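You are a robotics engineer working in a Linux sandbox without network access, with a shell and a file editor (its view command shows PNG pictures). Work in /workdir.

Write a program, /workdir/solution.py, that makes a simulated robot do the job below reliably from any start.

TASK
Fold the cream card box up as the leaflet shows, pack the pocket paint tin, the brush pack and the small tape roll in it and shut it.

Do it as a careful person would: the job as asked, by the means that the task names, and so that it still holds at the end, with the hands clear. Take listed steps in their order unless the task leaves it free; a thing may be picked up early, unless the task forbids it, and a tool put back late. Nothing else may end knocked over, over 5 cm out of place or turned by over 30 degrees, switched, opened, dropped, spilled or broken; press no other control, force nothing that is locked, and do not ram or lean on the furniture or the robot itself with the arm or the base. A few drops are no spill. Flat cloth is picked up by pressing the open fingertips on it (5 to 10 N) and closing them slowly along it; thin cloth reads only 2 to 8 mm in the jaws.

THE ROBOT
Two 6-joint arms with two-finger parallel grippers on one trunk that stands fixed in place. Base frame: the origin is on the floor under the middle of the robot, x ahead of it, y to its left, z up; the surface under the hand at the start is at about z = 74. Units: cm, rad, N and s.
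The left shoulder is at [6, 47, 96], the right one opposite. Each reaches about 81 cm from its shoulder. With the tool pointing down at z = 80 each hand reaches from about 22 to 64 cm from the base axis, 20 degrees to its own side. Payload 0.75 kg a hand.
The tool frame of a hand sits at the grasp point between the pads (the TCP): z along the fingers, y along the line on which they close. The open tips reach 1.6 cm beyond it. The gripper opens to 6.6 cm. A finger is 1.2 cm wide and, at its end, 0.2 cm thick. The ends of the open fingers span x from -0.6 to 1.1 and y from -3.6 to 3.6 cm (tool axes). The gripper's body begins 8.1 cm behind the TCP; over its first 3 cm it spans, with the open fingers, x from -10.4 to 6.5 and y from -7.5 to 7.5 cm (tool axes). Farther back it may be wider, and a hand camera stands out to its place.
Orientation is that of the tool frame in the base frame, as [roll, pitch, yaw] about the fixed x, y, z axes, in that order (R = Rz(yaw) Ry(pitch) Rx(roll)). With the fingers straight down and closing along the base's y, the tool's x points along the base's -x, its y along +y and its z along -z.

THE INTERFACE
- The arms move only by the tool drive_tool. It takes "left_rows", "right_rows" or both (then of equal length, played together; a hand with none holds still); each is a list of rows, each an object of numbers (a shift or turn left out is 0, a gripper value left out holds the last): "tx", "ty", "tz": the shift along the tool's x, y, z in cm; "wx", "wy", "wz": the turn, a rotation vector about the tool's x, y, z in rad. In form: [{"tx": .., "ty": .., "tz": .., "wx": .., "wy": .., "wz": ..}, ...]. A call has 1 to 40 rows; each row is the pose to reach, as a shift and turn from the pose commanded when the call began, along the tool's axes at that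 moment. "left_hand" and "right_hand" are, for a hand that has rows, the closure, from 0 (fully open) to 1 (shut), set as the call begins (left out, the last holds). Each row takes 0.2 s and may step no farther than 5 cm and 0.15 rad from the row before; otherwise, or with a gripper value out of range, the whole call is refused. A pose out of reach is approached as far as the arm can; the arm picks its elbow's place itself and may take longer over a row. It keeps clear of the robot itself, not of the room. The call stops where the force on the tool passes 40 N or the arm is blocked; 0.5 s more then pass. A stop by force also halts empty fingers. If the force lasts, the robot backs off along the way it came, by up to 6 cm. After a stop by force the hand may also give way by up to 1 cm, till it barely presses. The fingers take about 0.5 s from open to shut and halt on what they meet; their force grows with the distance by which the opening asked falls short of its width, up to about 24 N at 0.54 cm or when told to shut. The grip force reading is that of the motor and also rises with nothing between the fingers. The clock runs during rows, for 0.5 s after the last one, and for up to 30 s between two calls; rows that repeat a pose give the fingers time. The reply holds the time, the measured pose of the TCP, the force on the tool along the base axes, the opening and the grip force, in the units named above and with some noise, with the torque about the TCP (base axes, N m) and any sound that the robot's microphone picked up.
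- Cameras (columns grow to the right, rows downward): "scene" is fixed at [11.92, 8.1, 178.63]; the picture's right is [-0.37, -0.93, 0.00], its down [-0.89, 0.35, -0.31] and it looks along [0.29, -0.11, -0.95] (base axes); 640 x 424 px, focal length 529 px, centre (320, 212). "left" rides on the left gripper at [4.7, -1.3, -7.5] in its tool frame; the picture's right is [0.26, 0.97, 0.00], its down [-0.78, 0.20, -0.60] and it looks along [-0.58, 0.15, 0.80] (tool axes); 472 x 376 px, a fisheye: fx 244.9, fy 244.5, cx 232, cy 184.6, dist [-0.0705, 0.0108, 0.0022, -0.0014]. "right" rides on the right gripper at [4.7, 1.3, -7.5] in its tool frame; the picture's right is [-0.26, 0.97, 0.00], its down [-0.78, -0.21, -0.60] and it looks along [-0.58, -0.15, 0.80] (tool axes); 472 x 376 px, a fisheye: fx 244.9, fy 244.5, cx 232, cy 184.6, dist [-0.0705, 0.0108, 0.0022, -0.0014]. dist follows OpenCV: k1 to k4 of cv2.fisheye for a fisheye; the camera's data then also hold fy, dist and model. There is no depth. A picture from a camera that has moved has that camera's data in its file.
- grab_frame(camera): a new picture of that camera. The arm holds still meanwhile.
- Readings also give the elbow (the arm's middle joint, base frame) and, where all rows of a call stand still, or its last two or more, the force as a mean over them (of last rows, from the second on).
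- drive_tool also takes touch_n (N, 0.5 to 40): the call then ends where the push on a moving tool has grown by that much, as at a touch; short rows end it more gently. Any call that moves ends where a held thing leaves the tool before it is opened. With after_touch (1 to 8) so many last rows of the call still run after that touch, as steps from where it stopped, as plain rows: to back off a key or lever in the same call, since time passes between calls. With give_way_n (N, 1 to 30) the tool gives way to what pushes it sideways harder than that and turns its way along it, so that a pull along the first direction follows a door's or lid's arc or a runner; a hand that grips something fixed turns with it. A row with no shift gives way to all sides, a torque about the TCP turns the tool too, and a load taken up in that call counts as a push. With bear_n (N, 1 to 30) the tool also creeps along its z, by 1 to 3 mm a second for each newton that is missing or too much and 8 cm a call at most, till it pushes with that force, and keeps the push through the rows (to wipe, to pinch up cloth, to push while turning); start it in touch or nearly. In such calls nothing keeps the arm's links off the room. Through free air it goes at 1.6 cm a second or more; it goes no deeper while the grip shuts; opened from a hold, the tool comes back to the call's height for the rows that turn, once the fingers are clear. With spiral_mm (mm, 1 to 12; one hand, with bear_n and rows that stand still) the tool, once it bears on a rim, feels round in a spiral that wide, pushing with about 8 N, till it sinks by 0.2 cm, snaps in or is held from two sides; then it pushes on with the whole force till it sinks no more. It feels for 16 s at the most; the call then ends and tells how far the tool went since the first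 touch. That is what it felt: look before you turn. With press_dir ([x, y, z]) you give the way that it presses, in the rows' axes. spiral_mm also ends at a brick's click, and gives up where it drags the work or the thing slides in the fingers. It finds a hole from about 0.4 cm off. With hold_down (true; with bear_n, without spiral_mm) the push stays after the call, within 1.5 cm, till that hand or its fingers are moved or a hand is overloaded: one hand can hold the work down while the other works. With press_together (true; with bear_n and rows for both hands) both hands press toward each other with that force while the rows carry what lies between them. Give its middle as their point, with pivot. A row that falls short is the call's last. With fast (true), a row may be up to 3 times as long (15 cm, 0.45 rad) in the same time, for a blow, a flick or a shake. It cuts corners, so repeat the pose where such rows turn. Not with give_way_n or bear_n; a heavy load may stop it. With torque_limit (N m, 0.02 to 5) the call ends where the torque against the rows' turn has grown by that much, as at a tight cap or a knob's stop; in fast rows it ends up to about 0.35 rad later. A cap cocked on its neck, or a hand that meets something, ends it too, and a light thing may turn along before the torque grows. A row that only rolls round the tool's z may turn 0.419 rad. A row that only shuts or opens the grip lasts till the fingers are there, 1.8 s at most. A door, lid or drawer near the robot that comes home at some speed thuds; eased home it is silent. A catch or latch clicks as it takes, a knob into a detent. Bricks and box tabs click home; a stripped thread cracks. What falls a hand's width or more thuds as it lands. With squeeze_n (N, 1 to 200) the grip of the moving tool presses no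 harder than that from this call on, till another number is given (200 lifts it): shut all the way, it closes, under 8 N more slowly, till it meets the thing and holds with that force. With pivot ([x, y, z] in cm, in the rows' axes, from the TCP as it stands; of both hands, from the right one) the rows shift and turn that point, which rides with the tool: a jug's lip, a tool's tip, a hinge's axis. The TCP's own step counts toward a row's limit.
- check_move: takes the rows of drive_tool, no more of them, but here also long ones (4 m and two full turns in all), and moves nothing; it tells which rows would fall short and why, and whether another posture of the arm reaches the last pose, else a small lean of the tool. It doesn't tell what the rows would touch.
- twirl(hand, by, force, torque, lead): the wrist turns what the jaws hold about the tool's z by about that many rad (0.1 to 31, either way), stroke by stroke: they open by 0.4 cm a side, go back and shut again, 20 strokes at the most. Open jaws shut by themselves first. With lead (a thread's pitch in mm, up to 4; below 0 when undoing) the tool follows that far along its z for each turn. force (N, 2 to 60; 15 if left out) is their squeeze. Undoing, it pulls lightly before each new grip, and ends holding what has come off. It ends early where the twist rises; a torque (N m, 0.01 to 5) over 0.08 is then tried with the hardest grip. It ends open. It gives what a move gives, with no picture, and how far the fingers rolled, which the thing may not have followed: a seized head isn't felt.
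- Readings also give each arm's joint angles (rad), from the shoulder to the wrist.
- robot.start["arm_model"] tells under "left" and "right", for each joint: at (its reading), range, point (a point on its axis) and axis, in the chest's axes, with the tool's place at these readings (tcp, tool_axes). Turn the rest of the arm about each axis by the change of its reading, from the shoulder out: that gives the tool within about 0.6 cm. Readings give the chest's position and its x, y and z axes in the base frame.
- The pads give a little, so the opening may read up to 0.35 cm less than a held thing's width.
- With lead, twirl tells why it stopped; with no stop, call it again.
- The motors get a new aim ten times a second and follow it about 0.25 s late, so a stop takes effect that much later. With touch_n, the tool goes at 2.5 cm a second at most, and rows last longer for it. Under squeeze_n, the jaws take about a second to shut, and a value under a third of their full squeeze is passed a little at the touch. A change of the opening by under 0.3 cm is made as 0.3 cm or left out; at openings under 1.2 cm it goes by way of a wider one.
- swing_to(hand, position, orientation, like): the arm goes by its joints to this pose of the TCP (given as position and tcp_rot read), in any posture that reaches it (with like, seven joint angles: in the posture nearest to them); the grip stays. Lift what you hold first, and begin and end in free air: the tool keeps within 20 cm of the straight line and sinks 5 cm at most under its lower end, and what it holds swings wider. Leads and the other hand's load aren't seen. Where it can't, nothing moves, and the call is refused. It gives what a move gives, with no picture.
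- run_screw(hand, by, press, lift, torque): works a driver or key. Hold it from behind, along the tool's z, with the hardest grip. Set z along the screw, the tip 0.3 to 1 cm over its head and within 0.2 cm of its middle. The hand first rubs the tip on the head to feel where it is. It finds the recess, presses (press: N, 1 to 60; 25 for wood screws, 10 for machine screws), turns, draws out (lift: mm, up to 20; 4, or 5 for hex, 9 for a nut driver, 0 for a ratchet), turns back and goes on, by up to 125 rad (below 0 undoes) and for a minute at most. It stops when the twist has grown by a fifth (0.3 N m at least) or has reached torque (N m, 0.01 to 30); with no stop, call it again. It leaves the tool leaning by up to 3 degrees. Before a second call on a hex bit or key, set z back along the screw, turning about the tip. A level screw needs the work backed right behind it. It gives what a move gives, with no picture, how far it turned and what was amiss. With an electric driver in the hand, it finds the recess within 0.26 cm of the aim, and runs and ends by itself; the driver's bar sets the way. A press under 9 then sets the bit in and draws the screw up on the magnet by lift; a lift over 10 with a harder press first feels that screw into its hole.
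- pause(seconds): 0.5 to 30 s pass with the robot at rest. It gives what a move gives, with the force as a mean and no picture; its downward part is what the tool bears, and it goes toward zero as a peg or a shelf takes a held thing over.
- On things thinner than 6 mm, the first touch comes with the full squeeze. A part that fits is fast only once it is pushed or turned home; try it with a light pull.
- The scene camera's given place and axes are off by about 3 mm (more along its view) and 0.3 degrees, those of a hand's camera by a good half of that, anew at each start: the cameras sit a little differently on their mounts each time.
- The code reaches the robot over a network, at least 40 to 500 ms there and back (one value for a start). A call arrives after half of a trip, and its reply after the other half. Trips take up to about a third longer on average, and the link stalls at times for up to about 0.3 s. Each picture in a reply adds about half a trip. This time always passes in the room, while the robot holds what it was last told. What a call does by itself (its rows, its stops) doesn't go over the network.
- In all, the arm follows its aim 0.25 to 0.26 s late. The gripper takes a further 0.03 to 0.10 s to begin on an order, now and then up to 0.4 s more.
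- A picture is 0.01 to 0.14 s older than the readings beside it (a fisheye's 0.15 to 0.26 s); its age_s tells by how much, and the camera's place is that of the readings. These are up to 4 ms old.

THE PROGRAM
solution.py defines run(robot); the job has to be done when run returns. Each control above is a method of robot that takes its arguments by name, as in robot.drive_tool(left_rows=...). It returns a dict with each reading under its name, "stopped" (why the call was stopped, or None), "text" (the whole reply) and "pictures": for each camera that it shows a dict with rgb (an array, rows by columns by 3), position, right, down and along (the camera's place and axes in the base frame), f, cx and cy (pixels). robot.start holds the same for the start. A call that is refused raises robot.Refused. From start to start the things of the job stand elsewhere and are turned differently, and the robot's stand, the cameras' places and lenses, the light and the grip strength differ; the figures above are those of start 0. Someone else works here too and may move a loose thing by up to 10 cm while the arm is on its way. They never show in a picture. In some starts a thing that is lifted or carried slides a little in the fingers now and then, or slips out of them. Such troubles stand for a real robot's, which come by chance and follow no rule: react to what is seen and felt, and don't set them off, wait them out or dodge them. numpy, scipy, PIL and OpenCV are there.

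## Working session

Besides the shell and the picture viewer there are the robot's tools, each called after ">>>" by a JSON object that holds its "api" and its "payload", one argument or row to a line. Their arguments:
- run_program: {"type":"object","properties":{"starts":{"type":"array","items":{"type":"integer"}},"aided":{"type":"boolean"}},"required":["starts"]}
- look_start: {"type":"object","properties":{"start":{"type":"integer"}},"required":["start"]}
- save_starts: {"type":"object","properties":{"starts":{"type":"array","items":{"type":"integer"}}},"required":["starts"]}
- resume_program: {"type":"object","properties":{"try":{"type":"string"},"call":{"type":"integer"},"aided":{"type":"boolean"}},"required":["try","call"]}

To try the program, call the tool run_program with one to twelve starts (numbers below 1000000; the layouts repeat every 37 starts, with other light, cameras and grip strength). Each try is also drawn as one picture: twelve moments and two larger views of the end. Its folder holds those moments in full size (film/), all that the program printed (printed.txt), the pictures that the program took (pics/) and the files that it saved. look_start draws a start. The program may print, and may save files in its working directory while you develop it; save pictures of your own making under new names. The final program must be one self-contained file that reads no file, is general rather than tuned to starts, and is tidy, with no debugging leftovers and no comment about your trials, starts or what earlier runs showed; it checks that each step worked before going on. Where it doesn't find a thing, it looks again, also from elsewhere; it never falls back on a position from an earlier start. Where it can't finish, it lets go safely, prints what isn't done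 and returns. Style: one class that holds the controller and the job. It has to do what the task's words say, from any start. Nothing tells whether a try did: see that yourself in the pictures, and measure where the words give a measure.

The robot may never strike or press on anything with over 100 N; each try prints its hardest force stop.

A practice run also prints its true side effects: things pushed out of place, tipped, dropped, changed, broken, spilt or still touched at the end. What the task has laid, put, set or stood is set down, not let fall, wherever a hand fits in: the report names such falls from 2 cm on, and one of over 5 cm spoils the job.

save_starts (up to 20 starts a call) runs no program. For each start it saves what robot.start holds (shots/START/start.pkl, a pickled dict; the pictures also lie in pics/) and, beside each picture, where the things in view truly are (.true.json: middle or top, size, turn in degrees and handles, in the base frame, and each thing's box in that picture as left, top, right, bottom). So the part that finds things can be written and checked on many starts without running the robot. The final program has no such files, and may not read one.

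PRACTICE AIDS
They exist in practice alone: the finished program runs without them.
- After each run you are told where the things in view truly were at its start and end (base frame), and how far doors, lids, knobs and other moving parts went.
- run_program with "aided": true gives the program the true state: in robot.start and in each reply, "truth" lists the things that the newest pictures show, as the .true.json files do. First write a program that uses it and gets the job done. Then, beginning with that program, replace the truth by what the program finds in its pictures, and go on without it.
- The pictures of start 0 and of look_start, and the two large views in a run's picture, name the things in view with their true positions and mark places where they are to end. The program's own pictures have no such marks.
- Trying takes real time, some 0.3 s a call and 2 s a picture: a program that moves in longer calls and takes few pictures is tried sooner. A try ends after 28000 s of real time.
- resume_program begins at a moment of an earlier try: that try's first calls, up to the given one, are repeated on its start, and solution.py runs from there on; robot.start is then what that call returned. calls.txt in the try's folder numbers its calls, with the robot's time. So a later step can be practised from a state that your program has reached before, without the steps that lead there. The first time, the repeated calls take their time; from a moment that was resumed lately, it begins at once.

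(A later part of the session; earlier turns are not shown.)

>>> {"api": "run_program", "payload": {
  "starts": [13,3,5,10],
  "aided": true
}}

```text
start 13: the program ran to its end; ended at 869 s after 411 calls; force stops 2, the hardest at 40 N; side effects: kit box left front ear is still touched; picture: runs/046_start13/film.png
truly, at the start (base frame, cm): cream card box middle [39.9, 2.0, 74.1], turned 0.0 degrees; pocket paint tin middle [62.4, -29.0, 74.8], turned -166.0 degrees; cream card box inside top [39.9, 2.2, 74.3], turned 0.0 degrees; brush pack middle [41.8, -26.2, 74.8], turned 32.0 degrees; small tape roll middle [28.0, -22.1, 74.9], turned 157.0 degrees; cream card box left side middle [28.8, 2.1, 74.1], turned to 0.0 degrees (shut 90.0, open 0.0); cream card box front wall middle [39.9, -8.6, 74.1], turned to -0.0 degrees (shut 90.0, open 0.0); cream card box back wall middle [39.9, 12.7, 74.1], turned to -0.0 degrees (shut 90.0, open 0.0); cream card box left front ear middle [28.8, -8.7, 74.1], turned to -0.0 degrees (shut 90.0, open 0.0); cream card box left back ear middle [28.8, 12.7, 74.1], turned to 0.0 degrees (shut 90.0, open 0.0); cream card box wall top middle [39.9, -11.4, 74.1], turned to -0.0 degrees (shut 90.0, open 0.0); cream card box right side middle [51.0, 2.0, 74.1], turned to 0.0 degrees (shut 90.0, open 0.0); cream card box inner wall middle [39.9, -14.1, 74.1], turned to 0.0 degrees (shut 90.0, open 0.0); cream card box right front ear middle [51.0, -8.7, 74.1], turned to -0.0 degrees (shut 90.0, open 0.0); cream card box right back ear middle [51.0, 12.6, 74.1], turned to 0.0 degrees (shut 90.0, open 0.0); cream card box lid middle [40.0, 22.8, 74.1], turned to 0.0 degrees (shut 90.0, open 0.0)
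truly, at the end (base frame, cm): cream card box middle [42.4, -33.4, 82.6], turned -19.0 degrees; pocket paint tin middle [62.4, -29.0, 74.8], turned -166.0 degrees; cream card box inside top [42.5, -33.3, 82.7], turned -19.0 degrees; brush pack middle [41.8, -26.2, 74.8], turned 32.0 degrees; small tape roll middle [28.0, -22.1, 74.9], turned 157.0 degrees; cream card box left front ear middle [33.4, -41.7, 91.0], turned to -12.3 degrees (shut 90.0, open 0.0); cream card box left side middle [37.6, -31.8, 91.0], turned to 70.1 degrees (shut 90.0, open 0.0); cream card box front wall middle [38.7, -43.4, 82.5], turned to 0.7 degrees (shut 90.0, open 0.0); cream card box wall top middle [37.8, -46.0, 82.4], turned to 1.2 degrees (shut 90.0, open 0.0); cream card box left lid wing middle [42.8, -11.3, 90.0], turned to 0.0 degrees (shut 90.0, open 0.0); cream card box inner wall middle [37.0, -48.6, 82.5], turned to 1.3 degrees (shut 90.0, open 0.0); cream card box left back ear middle [39.6, -21.9, 91.9], turned to -37.6 degrees (shut 90.0, open 0.0); cream card box right front ear middle [46.6, -46.2, 77.5], turned to -16.1 degrees (shut 90.0, open 0.0); cream card box lid middle [49.4, -13.9, 82.9], turned to -0.7 degrees (shut 90.0, open 0.0); cream card box right side middle [49.7, -36.0, 78.3], turned to 92.0 degrees (shut 90.0, open 0.0); cream card box back wall middle [46.0, -23.4, 82.8], turned to -0.5 degrees (shut 90.0, open 0.0)
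truly, parts that move: cream card box left side turns from 90 (shut) to 0 (open) degrees: 0 at the start, 0 to 158.5 on the way, 70.1 at the end; cream card box front wall turns from 90 (shut) to 0 (open) degrees: -0 at the start, -0.6 to 1.2 on the way, 0.7 at the end; cream card box back wall turns from 90 (shut) to 0 (open) degrees: -0 at the start, -8.6 to 6.5 on the way, -0.5 at the end; cream card box left front ear turns from 90 (shut) to 0 (open) degrees: -0 at the start, -83.5 to 3.3 on the way, -12.3 at the end; cream card box left back ear turns from 90 (shut) to 0 (open) degrees: 0 at the start, -70.7 to 0.1 on the way, -37.6 at the end; cream card box wall top turns from 90 (shut) to 0 (open) degrees: -0 at the start, -0 to 1.4 on the way, 1.2 at the end; cream card box right side turns from 90 (shut) to 0 (open) degrees: 0 at the start, 0 to 156.1 on the way, 92 at the end; cream card box inner wall turns from 90 (shut) to 0 (open) degrees: 0 at the start, 0 to 1.4 on the way, 1.3 at the end
FAILED moving the box into reach
N=70.0 fr=1.0 nf=-12.0 nb=-38.0 rim=1.0 F=92.0 in=1.0 ff=-16.0 fb=-27.0 lid=-1.0 fw=1.0 B=42.4,-33.4,8.5/-19/45

start 3: the program ran to its end; ended at 1100 s after 629 calls; force stops 5, the hardest at 40 N; side effects: none; picture: runs/046_start3/film.png
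truly, at the start (base frame, cm): cream card box middle [38.8, 17.7, 74.1], turned 36.0 degrees; pocket paint tin middle [64.3, -14.1, 74.8], turned -2.0 degrees; cream card box inside top [38.7, 17.8, 74.3], turned 36.0 degrees; brush pack middle [34.0, -5.6, 74.8], turned -11.0 degrees; small tape roll middle [34.2, -15.3, 74.9], turned 36.0 degrees; cream card box left side middle [29.7, 11.2, 74.1], turned to 0.0 degrees (shut 90.0, open 0.0); cream card box left back ear middle [23.6, 19.8, 74.1], turned to 0.0 degrees (shut 90.0, open 0.0); cream card box left front ear middle [36.0, 2.5, 74.1], turned to -0.0 degrees (shut 90.0, open 0.0); cream card box back wall middle [32.6, 26.3, 74.1], turned to -0.0 degrees (shut 90.0, open 0.0); cream card box front wall middle [45.0, 9.0, 74.1], turned to -0.0 degrees (shut 90.0, open 0.0); cream card box wall top middle [46.6, 6.8, 74.1], turned to -0.0 degrees (shut 90.0, open 0.0); cream card box right side middle [47.8, 24.2, 74.1], turned to 0.0 degrees (shut 90.0, open 0.0); cream card box inner wall middle [48.2, 4.5, 74.1], turned to -0.0 degrees (shut 90.0, open 0.0); cream card box left lid wing middle [18.4, 28.9, 74.1], turned to 0.0 degrees (shut 90.0, open 0.0); cream card box right back ear middle [41.7, 32.7, 74.1], turned to 0.0 degrees (shut 90.0, open 0.0); cream card box lid middle [26.7, 34.5, 74.1], turned to -0.0 degrees (shut 90.0, open 0.0)
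truly, at the end (base frame, cm): cream card box middle [44.7, 5.5, 74.2], turned 13.0 degrees; pocket paint tin middle [64.3, -14.1, 74.8], turned -2.0 degrees; cream card box inside top [44.6, 5.6, 74.3], turned 13.0 degrees; brush pack middle [49.3, -19.8, 74.8], turned 0.0 degrees; small tape roll middle [24.8, -15.3, 74.9], turned 37.0 degrees; cream card box lid flap middle [37.8, 35.0, 74.2], turned to 0.1 degrees (shut 90.0, open 0.0); cream card box left lid wing middle [30.1, 23.7, 74.2], turned to 0.1 degrees (shut 90.0, open 0.0); cream card box left front ear middle [39.1, -6.9, 76.6], turned to 4.4 degrees (shut 90.0, open 0.0); cream card box lid middle [39.9, 25.7, 74.1], turned to 0.0 degrees (shut 90.0, open 0.0); cream card box right lid wing middle [49.7, 28.3, 74.2], turned to 0.1 degrees (shut 90.0, open 0.0); cream card box inner wall middle [48.4, -10.3, 74.3], turned to 1.3 degrees (shut 90.0, open 0.0); cream card box left back ear middle [32.5, 12.9, 76.7], turned to -38.5 degrees (shut 90.0, open 0.0); grey paint pot middle [30.5, 58.8, 75.2], turned 90.0 degrees; cream card box wall top middle [47.7, -7.6, 74.2], turned to 1.1 degrees (shut 90.0, open 0.0); violet paint pot middle [37.1, 58.8, 75.2], turned 90.0 degrees; cream card box front wall middle [47.1, -4.9, 74.1], turned to -0.0 degrees (shut 90.0, open 0.0)
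truly, parts that move: cream card box left side turns from 90 (shut) to 0 (open) degrees: 0 at the start, 0 to 158.8 on the way, 94.3 at the end; cream card box left back ear turns from 90 (shut) to 0 (open) degrees: 0 at the start, -71.8 to 0.1 on the way, -38.5 at the end; cream card box left front ear turns from 90 (shut) to 0 (open) degrees: -0 at the start, -71.8 to 19.4 on the way, 4.4 at the end; cream card box back wall turns from 90 (shut) to 0 (open) degrees: -0 at the start, -0 to 2.4 on the way, -0 at the end; cream card box front wall turns from 90 (shut) to 0 (open) degrees: -0 at the start, -10 to 0.3 on the way, -0 at the end; cream card box wall top turns from 90 (shut) to 0 (open) degrees: -0 at the start, -0.1 to 4.1 on the way, 1.1 at the end; cream card box right side turns from 90 (shut) to 0 (open) degrees: 0 at the start, 0 to 157.6 on the way, 93.2 at the end; cream card box inner wall turns from 90 (shut) to 0 (open) degrees: -0 at the start, -0 to 3.5 on the way, 1.3 at the end
FAILED folding the near front ear panel
N=94.0 nb=-38.0 nf=4.0 rim=1.0 F=93.0 in=1.0 fb=-35.0 ff=-25.0 B=44.7,5.5,0.1/13/0

start 5: the program ran to its end; ended at 1357 s after 717 calls; force stops 4, the hardest at 40 N; side effects: kit box left front ear is still touched; picture: runs/046_start5/film.png
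truly, at the start (base frame, cm): cream card box middle [45.4, 14.1, 74.1], turned 25.0 degrees; pocket paint tin middle [52.9, -9.8, 74.8], turned -68.0 degrees; cream card box inside top [45.3, 14.3, 74.3], turned 25.0 degrees; brush pack middle [35.3, -9.4, 74.8], turned 17.0 degrees; small tape roll middle [30.8, -16.9, 74.9], turned 177.0 degrees; cream card box left side middle [35.3, 9.4, 74.1], turned to 0.0 degrees (shut 90.0, open 0.0); cream card box left back ear middle [30.8, 19.0, 74.1], turned to 0.0 degrees (shut 90.0, open 0.0); cream card box back wall middle [40.9, 23.8, 74.1], turned to -0.0 degrees (shut 90.0, open 0.0); cream card box left front ear middle [39.8, -0.3, 74.1], turned to -0.0 degrees (shut 90.0, open 0.0); cream card box left lid wing middle [27.3, 28.9, 74.1], turned to 0.0 degrees (shut 90.0, open 0.0); cream card box front wall middle [49.8, 4.5, 74.1], turned to -0.0 degrees (shut 90.0, open 0.0); cream card box wall top middle [51.0, 2.0, 74.1], turned to -0.0 degrees (shut 90.0, open 0.0); cream card box lid middle [36.6, 32.9, 74.1], turned to 0.0 degrees (shut 90.0, open 0.0); cream card box inner wall middle [52.2, -0.5, 74.1], turned to 0.0 degrees (shut 90.0, open 0.0); cream card box right side middle [55.4, 18.8, 74.1], turned to 0.0 degrees (shut 90.0, open 0.0); cream card box right back ear middle [51.0, 28.4, 74.1], turned to 0.0 degrees (shut 90.0, open 0.0)
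truly, at the end (base frame, cm): cream card box middle [40.8, -11.6, 82.9], turned -12.0 degrees; pocket paint tin middle [58.2, -16.7, 74.8], turned -157.0 degrees; cream card box inside top [40.9, -11.5, 83.0], turned -12.0 degrees; brush pack middle [50.1, -20.8, 74.8], turned -34.0 degrees; small tape roll middle [30.8, -16.9, 74.9], turned 177.0 degrees; cream card box left front ear middle [32.8, -20.9, 91.6], turned to -16.4 degrees (shut 90.0, open 0.0); cream card box left side middle [36.5, -10.9, 91.9], turned to 63.0 degrees (shut 90.0, open 0.0); cream card box front wall middle [37.9, -21.8, 82.3], turned to -0.0 degrees (shut 90.0, open 0.0); cream card box inner wall middle [36.4, -27.1, 82.0], turned to 1.0 degrees (shut 90.0, open 0.0); cream card box left back ear middle [37.6, -0.9, 93.1], turned to -39.1 degrees (shut 90.0, open 0.0); cream card box back wall middle [43.6, -1.4, 83.4], turned to -1.0 degrees (shut 90.0, open 0.0); cream card box right side middle [47.8, -13.3, 77.7], turned to 93.4 degrees (shut 90.0, open 0.0); cream card box right front ear middle [46.0, -23.4, 76.0], turned to -31.4 degrees (shut 90.0, open 0.0); grey paint pot middle [35.5, 58.8, 75.2], turned 90.0 degrees; violet paint pot middle [42.1, 58.8, 75.2], turned 90.0 degrees; cream card box lid flap middle [48.4, 17.8, 84.0], turned to 0.1 degrees (shut 90.0, open 0.0)
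truly, parts that move: cream card box left side turns from 90 (shut) to 0 (open) degrees: 0 at the start, 0 to 159.3 on the way, 63 at the end; cream card box left back ear turns from 90 (shut) to 0 (open) degrees: 0 at the start, -73.3 to 0 on the way, -39.1 at the end; cream card box back wall turns from 90 (shut) to 0 (open) degrees: -0 at the start, -5.8 to 6.3 on the way, -1 at the end; cream card box left front ear turns from 90 (shut) to 0 (open) degrees: -0 at the start, -73.4 to 16.1 on the way, -16.4 at the end; cream card box left lid wing turns from 90 (shut) to 0 (open) degrees: 0 at the start, 0 to 0.2 on the way, 0.2 at the end; cream card box front wall turns from 90 (shut) to 0 (open) degrees: -0 at the start, -2.2 to 0.2 on the way, -0 at the end; cream card box wall top turns from 90 (shut) to 0 (open) degrees: -0 at the start, -0.2 to 1.2 on the way, 0.4 at the end; cream card box lid turns from 90 (shut) to 0 (open) degrees: 0 at the start, -4.6 to 2.4 on the way, -3.1 at the end
FAILED folding the near front ear panel
N=63.0 nb=-39.0 bk=-1.0 nf=-16.0 lid=-3.0 in=1.0 F=93.0 fb=-34.0 fw=1.0 ff=-31.0 B=40.8,-11.6,8.8/-12/52

start 10: the program ran to its end; ended at 1166 s after 658 calls; force stops 2, the hardest at 40 N; side effects: none; picture: runs/046_start10/film.png
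truly, at the start (base frame, cm): cream card box middle [44.5, 18.7, 74.1], turned -6.0 degrees; pocket paint tin middle [59.6, -8.5, 74.8], turned -31.0 degrees; cream card box inside top [44.6, 18.9, 74.3], turned -6.0 degrees; brush pack middle [49.6, -9.4, 74.8], turned 98.0 degrees; small tape roll middle [61.6, -18.3, 74.9], turned 123.0 degrees; cream card box inner wall middle [42.9, 2.6, 74.1], turned to 0.0 degrees (shut 90.0, open 0.0); cream card box wall top middle [43.2, 5.3, 74.1], turned to -0.0 degrees (shut 90.0, open 0.0); cream card box left front ear middle [32.4, 9.1, 74.1], turned to -0.0 degrees (shut 90.0, open 0.0); cream card box left side middle [33.5, 19.8, 74.1], turned to 0.0 degrees (shut 90.0, open 0.0); cream card box front wall middle [43.5, 8.1, 74.1], turned to -0.0 degrees (shut 90.0, open 0.0); cream card box left back ear middle [34.6, 30.3, 74.1], turned to 0.0 degrees (shut 90.0, open 0.0); cream card box right front ear middle [54.5, 6.9, 74.1], turned to -0.0 degrees (shut 90.0, open 0.0); cream card box back wall middle [45.6, 29.3, 74.1], turned to -0.0 degrees (shut 90.0, open 0.0); cream card box right side middle [55.6, 17.6, 74.1], turned to 0.0 degrees (shut 90.0, open 0.0); cream card box left lid wing middle [36.6, 40.6, 74.1], turned to 0.0 degrees (shut 90.0, open 0.0); cream card box right back ear middle [56.6, 28.1, 74.1], turned to 0.0 degrees (shut 90.0, open 0.0)
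truly, at the end (base frame, cm): cream card box middle [44.6, 11.7, 74.2], turned 12.0 degrees; pocket paint tin middle [39.4, -18.4, 74.8], turned 0.0 degrees; cream card box inside top [44.5, 11.8, 74.3], turned 12.0 degrees; brush pack middle [50.3, -14.3, 74.8], turned -180.0 degrees; small tape roll middle [61.6, -18.3, 74.9], turned 123.0 degrees; cream card box lid flap middle [38.3, 41.4, 74.2], turned to 0.1 degrees (shut 90.0, open 0.0); cream card box left lid wing middle [30.4, 30.2, 74.2], turned to 0.1 degrees (shut 90.0, open 0.0); cream card box lid middle [40.3, 31.9, 74.1], turned to -0.0 degrees (shut 90.0, open 0.0); cream card box left front ear middle [38.9, -0.5, 76.6], turned to 9.1 degrees (shut 90.0, open 0.0); cream card box left back ear middle [32.5, 19.3, 76.7], turned to -38.6 degrees (shut 90.0, open 0.0); grey paint pot middle [40.5, 58.8, 75.2], turned 90.0 degrees; cream card box right lid wing middle [50.1, 34.3, 74.2], turned to 0.1 degrees (shut 90.0, open 0.0); cream card box inner wall middle [47.9, -4.1, 74.2], turned to 1.2 degrees (shut 90.0, open 0.0); cream card box back wall middle [42.4, 22.1, 74.1], turned to 0.0 degrees (shut 90.0, open 0.0); cream card box wall top middle [47.3, -1.5, 74.2], turned to 0.6 degrees (shut 90.0, open 0.0); violet paint pot middle [47.1, 58.8, 75.2], turned 90.0 degrees
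truly, parts that move: cream card box inner wall turns from 90 (shut) to 0 (open) degrees: 0 at the start, 0 to 1.4 on the way, 1.2 at the end; cream card box wall top turns from 90 (shut) to 0 (open) degrees: -0 at the start, -0.1 to 1.1 on the way, 0.6 at the end; cream card box left front ear turns from 90 (shut) to 0 (open) degrees: -0 at the start, -71.3 to 27 on the way, 9.1 at the end; cream card box left side turns from 90 (shut) to 0 (open) degrees: 0 at the start, 0 to 158.6 on the way, 93.9 at the end; cream card box front wall turns from 90 (shut) to 0 (open) degrees: -0 at the start, -0.9 to 0.8 on the way, -0 at the end; cream card box left back ear turns from 90 (shut) to 0 (open) degrees: 0 at the start, -71.3 to 0.1 on the way, -38.6 at the end; cream card box right front ear turns from 90 (shut) to 0 (open) degrees: -0 at the start, -67.1 to -0 on the way, -34.3 at the end; cream card box back wall turns from 90 (shut) to 0 (open) degrees: -0 at the start, -0 to 0.2 on the way, 0 at the end
FAILED folding the near front ear panel
in=1.0 rim=1.0 nf=9.0 N=94.0 nb=-39.0 ff=-34.0 F=92.0 fb=-33.0 B=44.6,11.7,0.1/12/0
```

```bash
cd /workdir/dev; cat > ls_ <<'E'
#!/bin/bash
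# steps only
for d in /workdir/runs/${1}*; do echo $d; sed 's/np.float64//g; s/\.0\b//g' $d/log.txt | awk '/^#[0-9]/{n=substr($1,2)+0} /==|STATE|BACK OFF|FAILED|gauge|#####/{ if($1=="STATE"){s="";for(i=2;i<=NF;i++){split($i,a,"=");if(v[a[1]]!=a[2])s=s" "$i;v[a[1]]=a[2]}; printf " ->%s", s} else if($1=="=="){$1=""; printf "\n%d%s", n, $0} else if($1=="#####") printf " [%s]", $2; else {$1=$1; printf " {%s}", substr($0,1,70)} }'; echo; done | sed 's/folding the //; s/ panel//; s/moving the box into reach/move/'
E
chmod +x ls_; ./ls_ 046
```

```text
/workdir/runs/046_start10
 [begin] {gauge left [0. 0. 0. 0. 0. 0.]} {gauge right [0. 0. 0. 0. 0. 0.]} [get_bearings] -> B=44.5,18.7,0/-6/0 [fold_walls] ->
145 move -> B=42.9,18.6,0.1/-1/0
174 move -> B=40.6,8.8,0/0/0
192 far -> ff=-35 F=93 fb=-33 B=40.3,8.4,0.1/2/0
254 move -> F=92 B=46.1,7.7,0.1/0/0
272 near -> nf=-39 N=94 nb=-39 B=45.6,7.9,0.1/0/0 [fold_ears]
322 move -> B=40.9,8.1,0.1/2/0
340 near front ear -> in=1 nf=-13 ff=-34 B=41.4,8.2,0.1/7/0
361 near front ear {BACK OFF stopped in row 20 (right hand): the force on the tool passed } {gauge right [-0.11 -0.19 0.45 1.13 -1. -0.13]} {gauge left [ 0.04 -0.01 -0.05 -0.68 -0.82 -0.2 ]} -> rim=1 nf=4 fr=-1 nb=-38 B=44.9,9.4,0.1/26/0
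387 move -> B=50.9,10.6,0.1/4/0
416 move -> B=42.3,8.4,0.1/7/0
434 move -> B=40.5,8,0.1/8/0
452 near front ear -> nf=2 fr=1 nb=-39 B=42,8,0.1/18/0
473 move -> nf=-1 N=93 B=51.5,9.2,0.1/12/0
502 move -> B=42.3,8.3,0.1/15/0
520 move -> nf=-2 B=50.9,9.1,0.1/11/0
549 move -> B=42.4,8.3,0.1/13/0
567 move -> B=40.4,8.1,0.1/14/0
585 move -> B=47.1,8.6,0.1/7/0
614 move -> B=41.4,8.2,0.1/9/0
632 near front ear {BACK OFF stopped in row 18 (right hand): the force on the tool passed } {gauge right [-0.24 -0.16 0.14 1.36 -0.94 -0.24]} {gauge left [-0.16 -0.05 -0.15 -0.85 -0.87 -0.2 ]} -> nf=9 N=94 B=44.6,11.7,0.1/12/0 {FAILED folding the near front ear panel}
/workdir/runs/046_start13
 [begin] {gauge left [0. 0. 0. 0. 0. 0.]} {gauge right [0. 0. 0. 0. 0. 0.]} [get_bearings] -> B=39.9,2,0/0/0 [fold_walls] ->
84 move -> B=38.1,1.1,0.1/1/0
102 far -> F=93 ff=-36 fb=-32 B=38.2,1,0.1/2/0
158 move -> B=40.1,0.6,0.1/1/0
176 near -> N=94 nf=-38 nb=-38 B=39.4,1.1,0.1/1/0 [fold_ears]
222 near front ear {BACK OFF stopped in row 24 (right hand): the force on the tool passed } {gauge right [ 0.06 -0.15 0.26 1.31 -0.4 -0.17]} {gauge left [-0.25 -0.2 -0.62 -1.02 -0.63 0.45]} -> nf=3 rim=1 in=1 B=42.7,2.8,0.1/7/0
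248 move -> B=40.2,1.4,0.1/8/0
266 near front ear {BACK OFF stopped in row 21 (right hand): the force on the tool passed } {gauge right [ 0.06 0.03 0.21 1.52 -0.4 0.12]} {gauge left [-0.25 -0.11 -0.56 -0.72 -0.78 0.34]} -> N=67 bk=-1 nf=-11 F=92 ff=-22 fb=-27 lid=-5 fw=1 B=42.1,-17,8.7/-20/48
292 move {BACK OFF the box has moved} -> N=65 fr=1 nf=-15 ff=-16 lid=-1 B=41.7,-32.6,8.6/-14/49
306 move {BACK OFF the box has moved} -> N=68 nf=-11 B=42.4,-33.4,8.7/-20/47
321 move {BACK OFF the box has moved} -> N=70 B=42.3,-33.4,8.6/-20/45
336 move {BACK OFF the box has moved} -> N=69 B=42.2,-33.3,8.7/-20/46
351 move {BACK OFF the box has moved} -> B=42.2,-33.4,8.7/-20/46
366 move {BACK OFF the box has moved} -> N=70 nf=-12 B=42.4,-33.3,8.5/-19/45
381 move {BACK OFF the box has moved} -> N=69 B=42.5,-33.4,8.6/-19/46
396 move {BACK OFF the box has moved} -> N=70 B=42.4,-33.4,8.5/-19/45 {FAILED moving the box into reach}
/workdir/runs/046_start3
 [begin] {gauge left [0. 0. 0. 0. 0. 0.]} {gauge right [0. 0. 0. 0. 0. 0.]} [get_bearings] -> B=38.8,17.7,0/36/0 [fold_walls] ->
122 move {BACK OFF stopped in row 25 (left hand): the force on the tool passed i} {gauge left [-0.25 0.16 -0.24 0.2 -0.33 0.02]} {gauge right [-0.12 -0.01 -0.02 0.8 -0.55 -0.17]} -> B=45.9,20.4,0.1/10/0
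156 move -> B=46.8,20.5,0.1/4/0
185 move {BACK OFF stopped in row 8 (left hand): the force on the tool passed it} {gauge left [-0.32 0.03 -0.42 0.13 -0.11 0.13]} {gauge right [-0.04 0.01 -0.07 0.69 -0.81 0. ]} -> B=47.1,20.6,0.1/2/0
219 move -> B=40.7,6.7,0.1/5/0
237 move -> B=41.9,6.6,0.1/1/0
266 move -> B=38.8,3.5,0.1/2/0
284 far -> F=94 fb=-35 ff=-37 B=39.1,3.4,0.1/3/0
352 move -> B=40.3,3,0.1/3/0
370 near -> N=94 nb=-39 nf=-39 ff=-36 B=39.5,3.4,0.1/3/0 [fold_ears]
418 near front ear -> nf=2 F=93 in=1 B=41.5,5.5,0.1/12/0
439 move -> B=40.2,3.7,0.1/13/0
457 near front ear {BACK OFF stopped in row 19 (right hand): the force on the tool passed } {gauge right [-0.11 -0.11 0.34 1.15 -0.44 -0.41]} {gauge left [-0.22 -0.05 -0.08 -0.59 -0.57 0.25]} -> nb=-38 B=43.6,5.2,0.1/25/0
483 move -> ff=-20 B=49,6.1,0.1/4/0
512 move -> ff=-26 B=41.4,3.8,0.1/7/0
530 near front ear {BACK OFF stopped in row 21 (right hand): the force on the tool passed } {gauge right [ 0.07 -0.27 0.02 1.15 -0.44 -0.18]} {gauge left [-0.15 -0.04 -0.16 -0.5 -0.51 0.02]} -> nf=4 fr=-1 rim=1 ff=-27 B=44.8,5.7,0.1/14/0
556 move -> ff=-18 B=49.4,5.9,0.1/3/0
585 move -> B=41.6,3.9,0.1/5/0
603 near front ear {BACK OFF stopped in row 22 (right hand): the force on the tool passed } {gauge right [ 0.05 -0.27 0.24 1.31 -0.41 -0.02]} {gauge left [-0.23 0.01 -0.18 -0.69 -0.63 0.25]} -> ff=-25 B=44.7,5.5,0.1/13/0 {FAILED folding the near front ear panel}
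/workdir/runs/046_start5
 [begin] {gauge left [0. 0. 0. 0. 0. 0.]} {gauge right [0. 0. 0. 0. 0. 0.]} [get_bearings] -> B=45.4,14.1,0/25/0 [fold_walls] ->
113 move -> B=50.9,15,0.1/4/0
142 move -> B=51.6,15.1,0.1/1/0
171 move -> B=41.4,7.6,0.1/5/0
189 move -> B=42.9,7.8,0.1/2/0
218 move -> B=39,6.3,0.1/4/0
236 move -> B=40.5,5.7,0.1/3/0
265 move -> B=38.1,6.1,0.1/4/0
283 move -> B=39.4,6.1,0.1/1/0
312 far -> F=94 fb=-38 ff=-40 B=39.4,5.8,0.1/2/0
359 move -> B=42.1,5.6,0.1/1/0
377 near {BACK OFF the arm falls short} {gauge left [-0.13 -0.03 -0.17 -0.56 -0.93 0.22]} {gauge right [-0.01 -0.08 -0.12 1.29 -0.72 -0.46]} -> N=46 F=93 B=47.5,5.2,0.1/-6/0
445 move -> B=43.3,5.9,0.1/-5/0
463 near -> N=94 nb=-39 nf=-39 ff=-39 B=42.6,6.3,0.1/-5/0 [fold_ears]
494 move -> B=40.1,6.4,0.1/-4/0
512 near front ear {BACK OFF stopped in row 26 (right hand): the force on the tool passed } {gauge right [ 0.11 -0.23 0.19 1.12 -0.81 0.05]} {gauge left [-0.15 -0.11 -0.22 -0.53 -0.98 -0.06]} -> nf=4 rim=1 in=1 B=43.2,8.2,0.1/1/0
538 move -> B=40.6,6.6,0.1/2/0
556 near front ear {BACK OFF stopped in row 22 (right hand): the force on the tool passed } {gauge right [-0.04 -0.32 0.9 1.72 -1.13 0.39]} {gauge left [-0. 0.05 -0.21 -0.75 -1.05 0.45]} -> nf=3 B=43.4,8,0.1/10/0
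582 move -> B=40.3,6.8,0.1/11/0
600 near front ear {BACK OFF stopped in row 21 (right hand): the force on the tool passed } {gauge right [-0.1 -0.2 0.21 1.01 -1.01 0.23]} {gauge left [-0.14 -0.05 -0.17 -0.68 -0.73 0.05]} -> nf=4 B=43.6,8.8,0.1/21/0
626 move -> B=51.2,9.9,0.1/6/0
655 move -> B=42.3,7,0.1/10/0
673 move -> B=40.5,6.4,0.1/11/0
691 near front ear {BACK OFF stopped in row 20 (right hand): the force on the tool passed } {gauge right [-0.07 -0.12 0.17 1.05 -0.7 0.51]} {gauge left [-0.12 -0.01 -0.16 -0.53 -1.1 -0.07]} -> N=63 bk=-1 nf=-16 lid=-3 fb=-34 fw=1 ff=-31 B=40.8,-11.6,8.8/-12/52 {FAILED folding the near front ear panel}
```

```bash
cd /workdir/runs; sed -n '/^#473/,/^#497/p' 046_start10/log.txt | grep -v "pic\|wait | *$" | cut -c1-130; echo; sed -n '/^#135/,/^#148/p' 046_start3/log.txt | grep -v "pic\|wait | *$"| cut -c1-130; echo;  sed -n '/^#386/,/^#432/p' 046_start5/log.txt | grep -v "pic\|wait | *$"| cut -c1-230; sed -n '/^#274/,/^#287/p' 046_start13/log.txt | grep -v "pic\|wait | *$"| cut -c1-150
```

```text
    STATE in=1.0 nf=2.0 N=94.0 fr=1.0 nb=-39.0 ff=-34.0 F=92.0 fb=-33.0 B=42.0,8.0,0.1/18/0
    == moving the box into reach
    presser 6
    presser 3
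#474  r 0.2,-15.5,7.7 e0.2,0.0,-0.1 F3,1,2 g4.0 | 
#477  r 0.2,-15.5,7.7 e0.2,-0.0,-0.1 F20,10,-2 g0.0 | 
#478  r 0.1,-15.3,2.1 e0.1,0.2,-0.2 F4,2,2 g0.0 | 
#479  r -0.0,-15.4,0.9 e-0.0,0.1,-0.2 F3,2,3 g0.0 | 
#480  r -0.1,-15.5,0.2 e-0.1,-0.0,-0.1 F-17,-8,10 g0.0 | in=0.0 fr=0.0
#481  r -0.0,-15.5,0.2 e-0.0,0.0,-0.1 F-4,-2,1 g0.0 | 
#482  l -0.4,25.5,7.6 e-0.4,0.5,-0.2 F-3,3,3 g4.0 | 
#485  l 0.0,25.2,7.6 e0.0,0.2,-0.2 F-6,6,2 g0.0 | 
#486  l 0.0,25.2,2.6 e0.0,0.2,0.3 F3,-2,4 g0.0 | 
#487  l -0.1,25.2,1.2 e-0.1,0.2,0.1 F1,0,4 g0.0 | 
#488  l -0.1,25.3,0.3 e-0.1,0.3,-0.0 F2,-1,9 g0.0 | 
#489  l -0.1,25.3,0.3 e-0.1,0.3,-0.0 F-2,5,21 g0.0 | 
#490  l -0.0,25.3,0.3 e-0.1,0.3,-0.0 F-14,6,22 g0.0 | B=42.1,8.0,0.1/18/0
#491  l 12.4,23.4,0.2 e-0.1,0.3,-0.1 F-16,8,23 g0.0 | nf=-1.0 N=93.0 B=51.6,9.2,0.1/12/0
#492  l 12.4,23.4,0.2 e-0.1,0.3,-0.1 F-3,5,20 g0.0 | 
#493  l 12.3,23.4,1.1 e-0.2,0.4,-0.2 F-1,2,-7 g0.0 | nf=-0.0 B=51.5,9.2,0.1/12/0
#494  r -0.2,-15.5,1.1 e-0.2,-0.0,-0.2 F13,7,-4 g0.0 | nf=-1.0
#495 SURVEY l -1.2,35.2,17.1 e-0.0,0.1,0.1 F6,-5,-1 g0.0 | 
#496  l -1.2,35.2,17.0 e-0.0,0.1,-0.0 F-0,0,5 g6.6 | 
#497  r -18.8,-19.8,17.0 e0.4,0.2,0.0 F7,5,-1 g0.0 | 

#135  l -0.2,10.6,2.3 e-0.2,-0.0,0.0 F-0,-1,4 g0.0 | 
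#136  l -0.2,10.5,1.1 e-0.2,-0.1,-0.0 F0,-2,3 g0.0 | 
#137  l -0.2,10.7,0.3 e-0.2,0.1,0.0 F0,1,13 g0.0 | 
#138  l -0.2,10.7,0.3 e-0.2,0.1,0.0 F-4,6,22 g0.0 | 
#139  l -0.2,10.7,0.3 e-0.3,0.1,0.0 F-7,5,24 g0.0 | 
#140  l 13.0,7.0,0.3 e-2.4,1.5,0.0 F4,-7,4 g0.0 | B=45.9,20.4,0.1/10/0 stopped in row 25 (left hand): the force on the tool passed
    BACK OFF stopped in row 25 (left hand): the force on the tool passed its limit at 40 N (the readings are from after the stop);
#141  r -1.3,-16.0,8.0 e0.3,0.0,0.8 F15,3,-4 g0.0 | 
#142  l 12.9,7.2,7.3 e-0.1,0.1,0.0 F0,0,-6 g0.0 | 
#143 SURVEY l 7.1,16.8,24.6 e-0.0,0.1,0.2 F3,-7,1 g0.0 | 
#144  l 2.4,18.4,19.9 e-0.0,0.1,-0.1 F1,-1,3 g0.0 | 
    gauge left [-0.25  0.16 -0.24  0.2  -0.33  0.02]
#146  l 9.6,27.9,16.8 e0.2,-0.1,-0.2 F2,-2,2 g0.0 | 
#147  l 9.6,27.8,17.2 e0.2,-0.2,0.2 F6,-4,-1 g6.6 | 
#148  r -29.0,-33.8,25.3 e0.1,-0.0,0.6 F10,-0,1 g0.0 | 

#386  l 4.7,3.2,0.4 e-0.3,0.2,0.0 F8,-4,16 g0.0 | B=41.9,5.7,0.0/1/0
#387  r -12.3,2.9,7.5 e-0.0,-0.1,-0.0 F-6,-15,-0 g6.6 | B=41.7,5.8,0.0/1/0
#390  r -11.2,3.0,2.0 e-0.1,0.0,0.1 F-7,-14,2 g6.6 | 
#391  r -11.2,2.7,0.5 e-0.2,-0.3,-0.0 F-9,-21,14 g6.6 | 
#392  r -10.5,2.8,0.6 e-0.1,-0.2,0.0 F-12,-14,11 g6.6 | 
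#393  r -10.1,3.2,0.6 e0.4,0.2,0.0 F-16,-2,10 g6.6 | B=41.8,5.9,0.0/1/0
#394  r -5.9,1.9,2.9 e3.8,-1.2,0.6 F1,3,-5 g6.6 | B=42.7,6.0,0.0/1/0
#396  r -5.8,2.3,4.0 e3.4,-0.8,0.8 F10,16,-4 g6.6 | 
#397 wait | B=42.6,6.0,0.0/1/0
#398  r -6.3,2.5,4.3 e2.1,-0.7,0.1 F-4,-8,2 g6.6 | 
#399 wait | B=42.6,5.9,0.0/1/0
#400  r -10.9,3.0,3.4 e0.1,-0.2,-0.2 F7,15,-4 g6.6 | 
#401  r -12.2,2.9,7.4 e0.1,-0.1,-0.1 F2,1,-4 g6.6 | 
#404  r -11.2,3.1,1.9 e-0.0,0.1,0.0 F-7,-14,2 g6.6 | 
#405  r -11.1,2.9,0.5 e-0.1,-0.1,-0.1 F-5,-11,10 g6.6 | 
#406  r -10.4,2.9,0.6 e-0.0,-0.1,0.0 F-10,-11,10 g6.6 | 
#407  r -10.1,3.1,0.5 e0.3,0.1,-0.0 F-19,-10,10 g6.6 | B=42.6,6.0,0.0/1/0
#408  r -9.9,3.2,1.6 e-0.0,0.1,-0.7 F-16,-1,-7 g6.6 | N=13.0 B=42.7,6.1,0.0/1/0
#409 wait | N=17.0 B=42.8,6.1,0.0/0/0
#410  r -6.3,2.1,3.8 e3.0,-1.0,0.6 F-1,-2,-6 g6.6 | N=11.0 B=42.9,6.1,0.0/0/0
#412  r -6.4,2.4,4.4 e2.2,-0.7,0.2 F-6,-14,1 g6.6 | B=42.8,6.1,0.0/0/0
#414  r -11.0,3.1,3.3 e0.2,-0.0,-0.2 F8,18,-3 g6.6 | 
#415  r -12.6,2.6,5.2 e-0.3,-0.4,-2.4 F5,11,-3 g6.6 | 
#416  r -12.5,2.8,7.3 e-0.2,-0.2,-0.3 F3,8,-4 g6.6 | 
#419  r -11.1,3.1,2.0 e0.1,0.0,0.1 F-6,-14,2 g6.6 | 
#420  r -11.2,3.1,0.6 e-0.2,0.0,-0.0 F-4,-6,11 g6.6 | 
#421  r -10.6,3.0,0.5 e-0.2,-0.0,-0.0 F-10,-10,10 g6.6 | B=42.7,6.1,0.0/0/0
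#422  r -9.4,3.0,0.6 e1.1,-0.1,0.1 F-6,19,-2 g6.6 | N=12.0 B=43.4,6.1,0.0/0/0
#423  r -5.5,2.3,3.3 e3.5,-0.7,1.0 F-5,2,-4 g6.6 | N=63.0 B=44.5,6.2,0.0/0/0
#424 wait | N=68.0
#425  r -4.7,2.1,3.5 e3.9,-0.9,0.3 F-24,-18,1 g6.5 | N=75.0 right hand out of reach, approached as far as the arm can: row 1 (row 1: the arm would meet the other arm; short by 0.5 cm and 0.0
#426 wait | N=77.0
#427  r -4.6,2.1,3.5 e3.2,-0.8,-0.7 F-22,-15,2 g6.5 |  right hand out of reach, approached as far as the arm can: row 1 (row 1: the arm would meet the other arm; short by 3.7 cm and 0.0
#429  r -4.5,2.1,3.6 e5.8,-0.8,0.0 F-14,3,4 g6.5 |  right hand out of reach, approached as far as the arm can: row 1 (row 1: the arm would meet the other arm; short by 3.7 cm and 0.1
    BACK OFF the arm falls short
#430  r -4.4,2.2,3.4 e0.2,0.1,-0.1 F-6,18,-1 g6.5 | N=78.0 right hand out of reach, approached as far as the arm can: row 1 (row 1: the arm would meet the other arm; short by 0.6 cm and 0.0
#431  r -4.2,-0.3,4.2 e0.9,-1.9,-6.2 F-2,-0,-0 g6.6 | N=82.0 B=44.6,6.2,0.1/0/0 stopped in row 8 (right hand): the arm was blocked (hand on something outside); the commanded pose is now the measured one
#432  l 4.8,3.6,7.4 e0.2,-0.1,0.0 F-1,0,-5 g0.0 | N=50.0 B=47.2,5.1,0.1/-6/0
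#274  l 4.0,4.0,0.3 e-0.0,0.0,-0.0 F-0,-1,17 g0.0 | B=40.1,1.4,0.0/8/0
#275  r -11.8,-11.2,1.2 e0.1,-0.1,0.2 F1,0,3 g0.0 | B=40.1,1.5,0.0/8/0
#276  r -3.9,-9.8,2.3 e0.3,-4.3,0.8 F7,7,-1 g0.0 | N=119.0 fr=-1.0 nf=0.0 rim=0.0 B=42.6,3.7,0.1/14/0 stopped in row 21 (right hand): the force on the
    BACK OFF stopped in row 21 (right hand): the force on the tool passed its limit at 40 N (the readings are from after the stop); the commanded pose
#277  r -3.9,-9.9,8.8 e-0.0,-0.3,-0.6 F2,1,-14 g0.5 | N=96.0 fr=0.0 bk=6.0 nf=-8.0 F=102.0 fb=-28.0 lid=2.0 B=43.2,3.4,3.2/13/20
#278  l 6.0,5.5,7.4 e0.2,-0.3,-0.1 F-0,1,-5 g0.0 | N=94.0 bk=1.0 nf=-6.0 F=93.0 ff=-35.0 fb=-27.0 lid=1.0 B=43.0,3.7,4.3/12/22
#279 SURVEY r -8.8,-27.1,25.3 e0.1,-0.1,0.6 F8,5,0 g0.0 | N=38.0 bk=-7.0 nf=-34.0 F=92.0 lid=-5.0 fw=1.0 B=39.8,-13.4,18.2/33/63
#280  r -13.8,-25.6,20.4 e0.1,0.1,0.4 F1,-0,3 g0.0 | N=59.0 bk=-4.0 nf=-25.0 lid=-3.0 B=37.4,-14.8,12.4/3/55
#281 wait | N=60.0 nf=-24.0 B=37.4,-14.9,12.3/3/55
    gauge right [ 0.06  0.03  0.21  1.52 -0.4   0.12]
#282  r -13.5,-23.2,17.0 e0.0,0.1,0.0 F-6,-6,-2 g0.0 | N=68.0 bk=-6.0 nf=-17.0 B=39.1,-14.2,9.0/-12/46
#283  r -13.6,-23.2,17.2 e-0.0,0.2,0.2 F7,6,-0 g6.6 | N=66.0 bk=-9.0 nf=-21.0 lid=-5.0 B=41.3,-15.2,9.2/-6/48
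#284  l -0.6,34.5,24.2 e0.1,0.1,-0.2 F4,-5,-1 g0.0 | N=67.0 bk=-1.0 nf=-11.0 ff=-22.0 B=42.1,-17.0,8.7/-19/48
#285  l -5.5,33.6,19.5 e0.1,-0.1,-0.5 F0,0,4 g0.0 | 
    gauge left [-0.25 -0.11 -0.56 -0.72 -0.78  0.34]
#287  l -5.3,34.0,17.1 e0.2,-0.1,0.1 F-2,-0,4 g0.0 | B=42.1,-17.0,8.7/-20/48
```

```bash
cd /workdir/dev; ls -la; cat mk; wc -l p*.py job.py dv.py 2>/dev/null
```

```text
total 10952
drwxr-xr-x 3 agent agent    4096 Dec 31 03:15 .
drwxr-xr-x 7 agent agent    4096 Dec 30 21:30 ..
drwxr-xr-x 2 agent agent    4096 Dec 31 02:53 __pycache__
-rw-r--r-- 1 agent agent 3287809 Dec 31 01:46 a.png
-rw-r--r-- 1 agent agent    1832 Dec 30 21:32 cam.py
-rw-r--r-- 1 agent agent    6209 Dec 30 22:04 ctl.py
-rw-r--r-- 1 agent agent    4991 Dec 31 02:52 dv.py
-rw-r--r-- 1 agent agent     303 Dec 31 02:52 ed.py
-rw-r--r-- 1 agent agent     974 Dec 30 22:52 fake.py
-rw-r--r-- 1 agent agent     764 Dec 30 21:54 ident.py
-rw-r--r-- 1 agent agent    1278 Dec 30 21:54 ident2.py
-rw-r--r-- 1 agent agent     806 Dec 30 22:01 ident3.py
-rw-r--r-- 1 agent agent   78160 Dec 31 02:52 job.py
-rw-r--r-- 1 agent agent   23409 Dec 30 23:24 job_v1.py
-rw-r--r-- 1 agent agent   49613 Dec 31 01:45 job_v2.py
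-rw-r--r-- 1 agent agent    1420 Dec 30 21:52 kin.py
-rwxr-xr-x 1 agent agent     166 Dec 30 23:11 lg
-rw-r--r-- 1 agent agent    4023 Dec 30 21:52 lib.py
-rwxr-xr-x 1 agent agent     433 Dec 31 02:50 lq
-rwxr-xr-x 1 agent agent     526 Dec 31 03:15 ls_
-rw-r--r-- 1 agent agent 2464015 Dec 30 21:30 m0.png
-rw-r--r-- 1 agent agent 2406449 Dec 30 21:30 m1.png
-rw-r--r-- 1 agent agent 2613418 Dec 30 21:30 m2.png
-rwxr-xr-x 1 agent agent     103 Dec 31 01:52 mk
-rw-r--r-- 1 agent agent     763 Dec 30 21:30 mont.py
-rw-r--r-- 1 agent agent    5247 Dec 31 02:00 p1.py
-rw-r--r-- 1 agent agent   16867 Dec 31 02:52 p2.py
-rw-r--r-- 1 agent agent   21016 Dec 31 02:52 p3.py
-rw-r--r-- 1 agent agent   12900 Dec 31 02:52 p4.py
-rw-r--r-- 1 agent agent   17632 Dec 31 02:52 p5.py
-rw-r--r-- 1 agent agent    4498 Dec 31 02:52 p6.py
-rw-r--r-- 1 agent agent     749 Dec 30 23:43 show.py
-rw-r--r-- 1 agent agent     996 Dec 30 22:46 t1.py
-rw-r--r-- 1 agent agent    1458 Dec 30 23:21 t10.py
-rw-r--r-- 1 agent agent    1062 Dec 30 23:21 t11.py
-rw-r--r-- 1 agent agent    1347 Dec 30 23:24 t12.py
-rw-r--r-- 1 agent agent     788 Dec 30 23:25 t13.py
-rw-r--r-- 1 agent agent    1471 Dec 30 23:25 t14.py
-rw-r--r-- 1 agent agent    1044 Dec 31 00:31 t15.py
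-rw-r--r-- 1 agent agent    1162 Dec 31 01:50 t16.py
-rw-r--r-- 1 agent agent     645 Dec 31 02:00 t17.py
-rw-r--r-- 1 agent agent    1563 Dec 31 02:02 t18.py
-rw-r--r-- 1 agent agent     829 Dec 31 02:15 t19.py
-rw-r--r-- 1 agent agent     254 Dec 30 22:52 t2.py
-rw-r--r-- 1 agent agent     951 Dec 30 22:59 t3.py
-rw-r--r-- 1 agent agent     671 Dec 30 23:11 t4.py
-rw-r--r-- 1 agent agent     596 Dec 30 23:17 t5.py
-rw-r--r-- 1 agent agent    1035 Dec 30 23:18 t6.py
-rw-r--r-- 1 agent agent     817 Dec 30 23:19 t7.py
-rw-r--r-- 1 agent agent    3211 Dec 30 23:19 t8.py
-rw-r--r-- 1 agent agent    1813 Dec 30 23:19 t9.py
-rw-r--r-- 1 agent agent     559 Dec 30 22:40 tab.py
-rw-r--r-- 1 agent agent     841 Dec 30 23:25 vz.py
#!/bin/bash
cd /workdir/dev; cat p1.py p2.py p3.py p4.py p5.py p6.py > job.py; python3 -c "import job"
    87 p1.py
   283 p2.py
   313 p3.py
   199 p4.py
   277 p5.py
    97 p6.py
  1256 job.py
    78 dv.py
  2590 total
```

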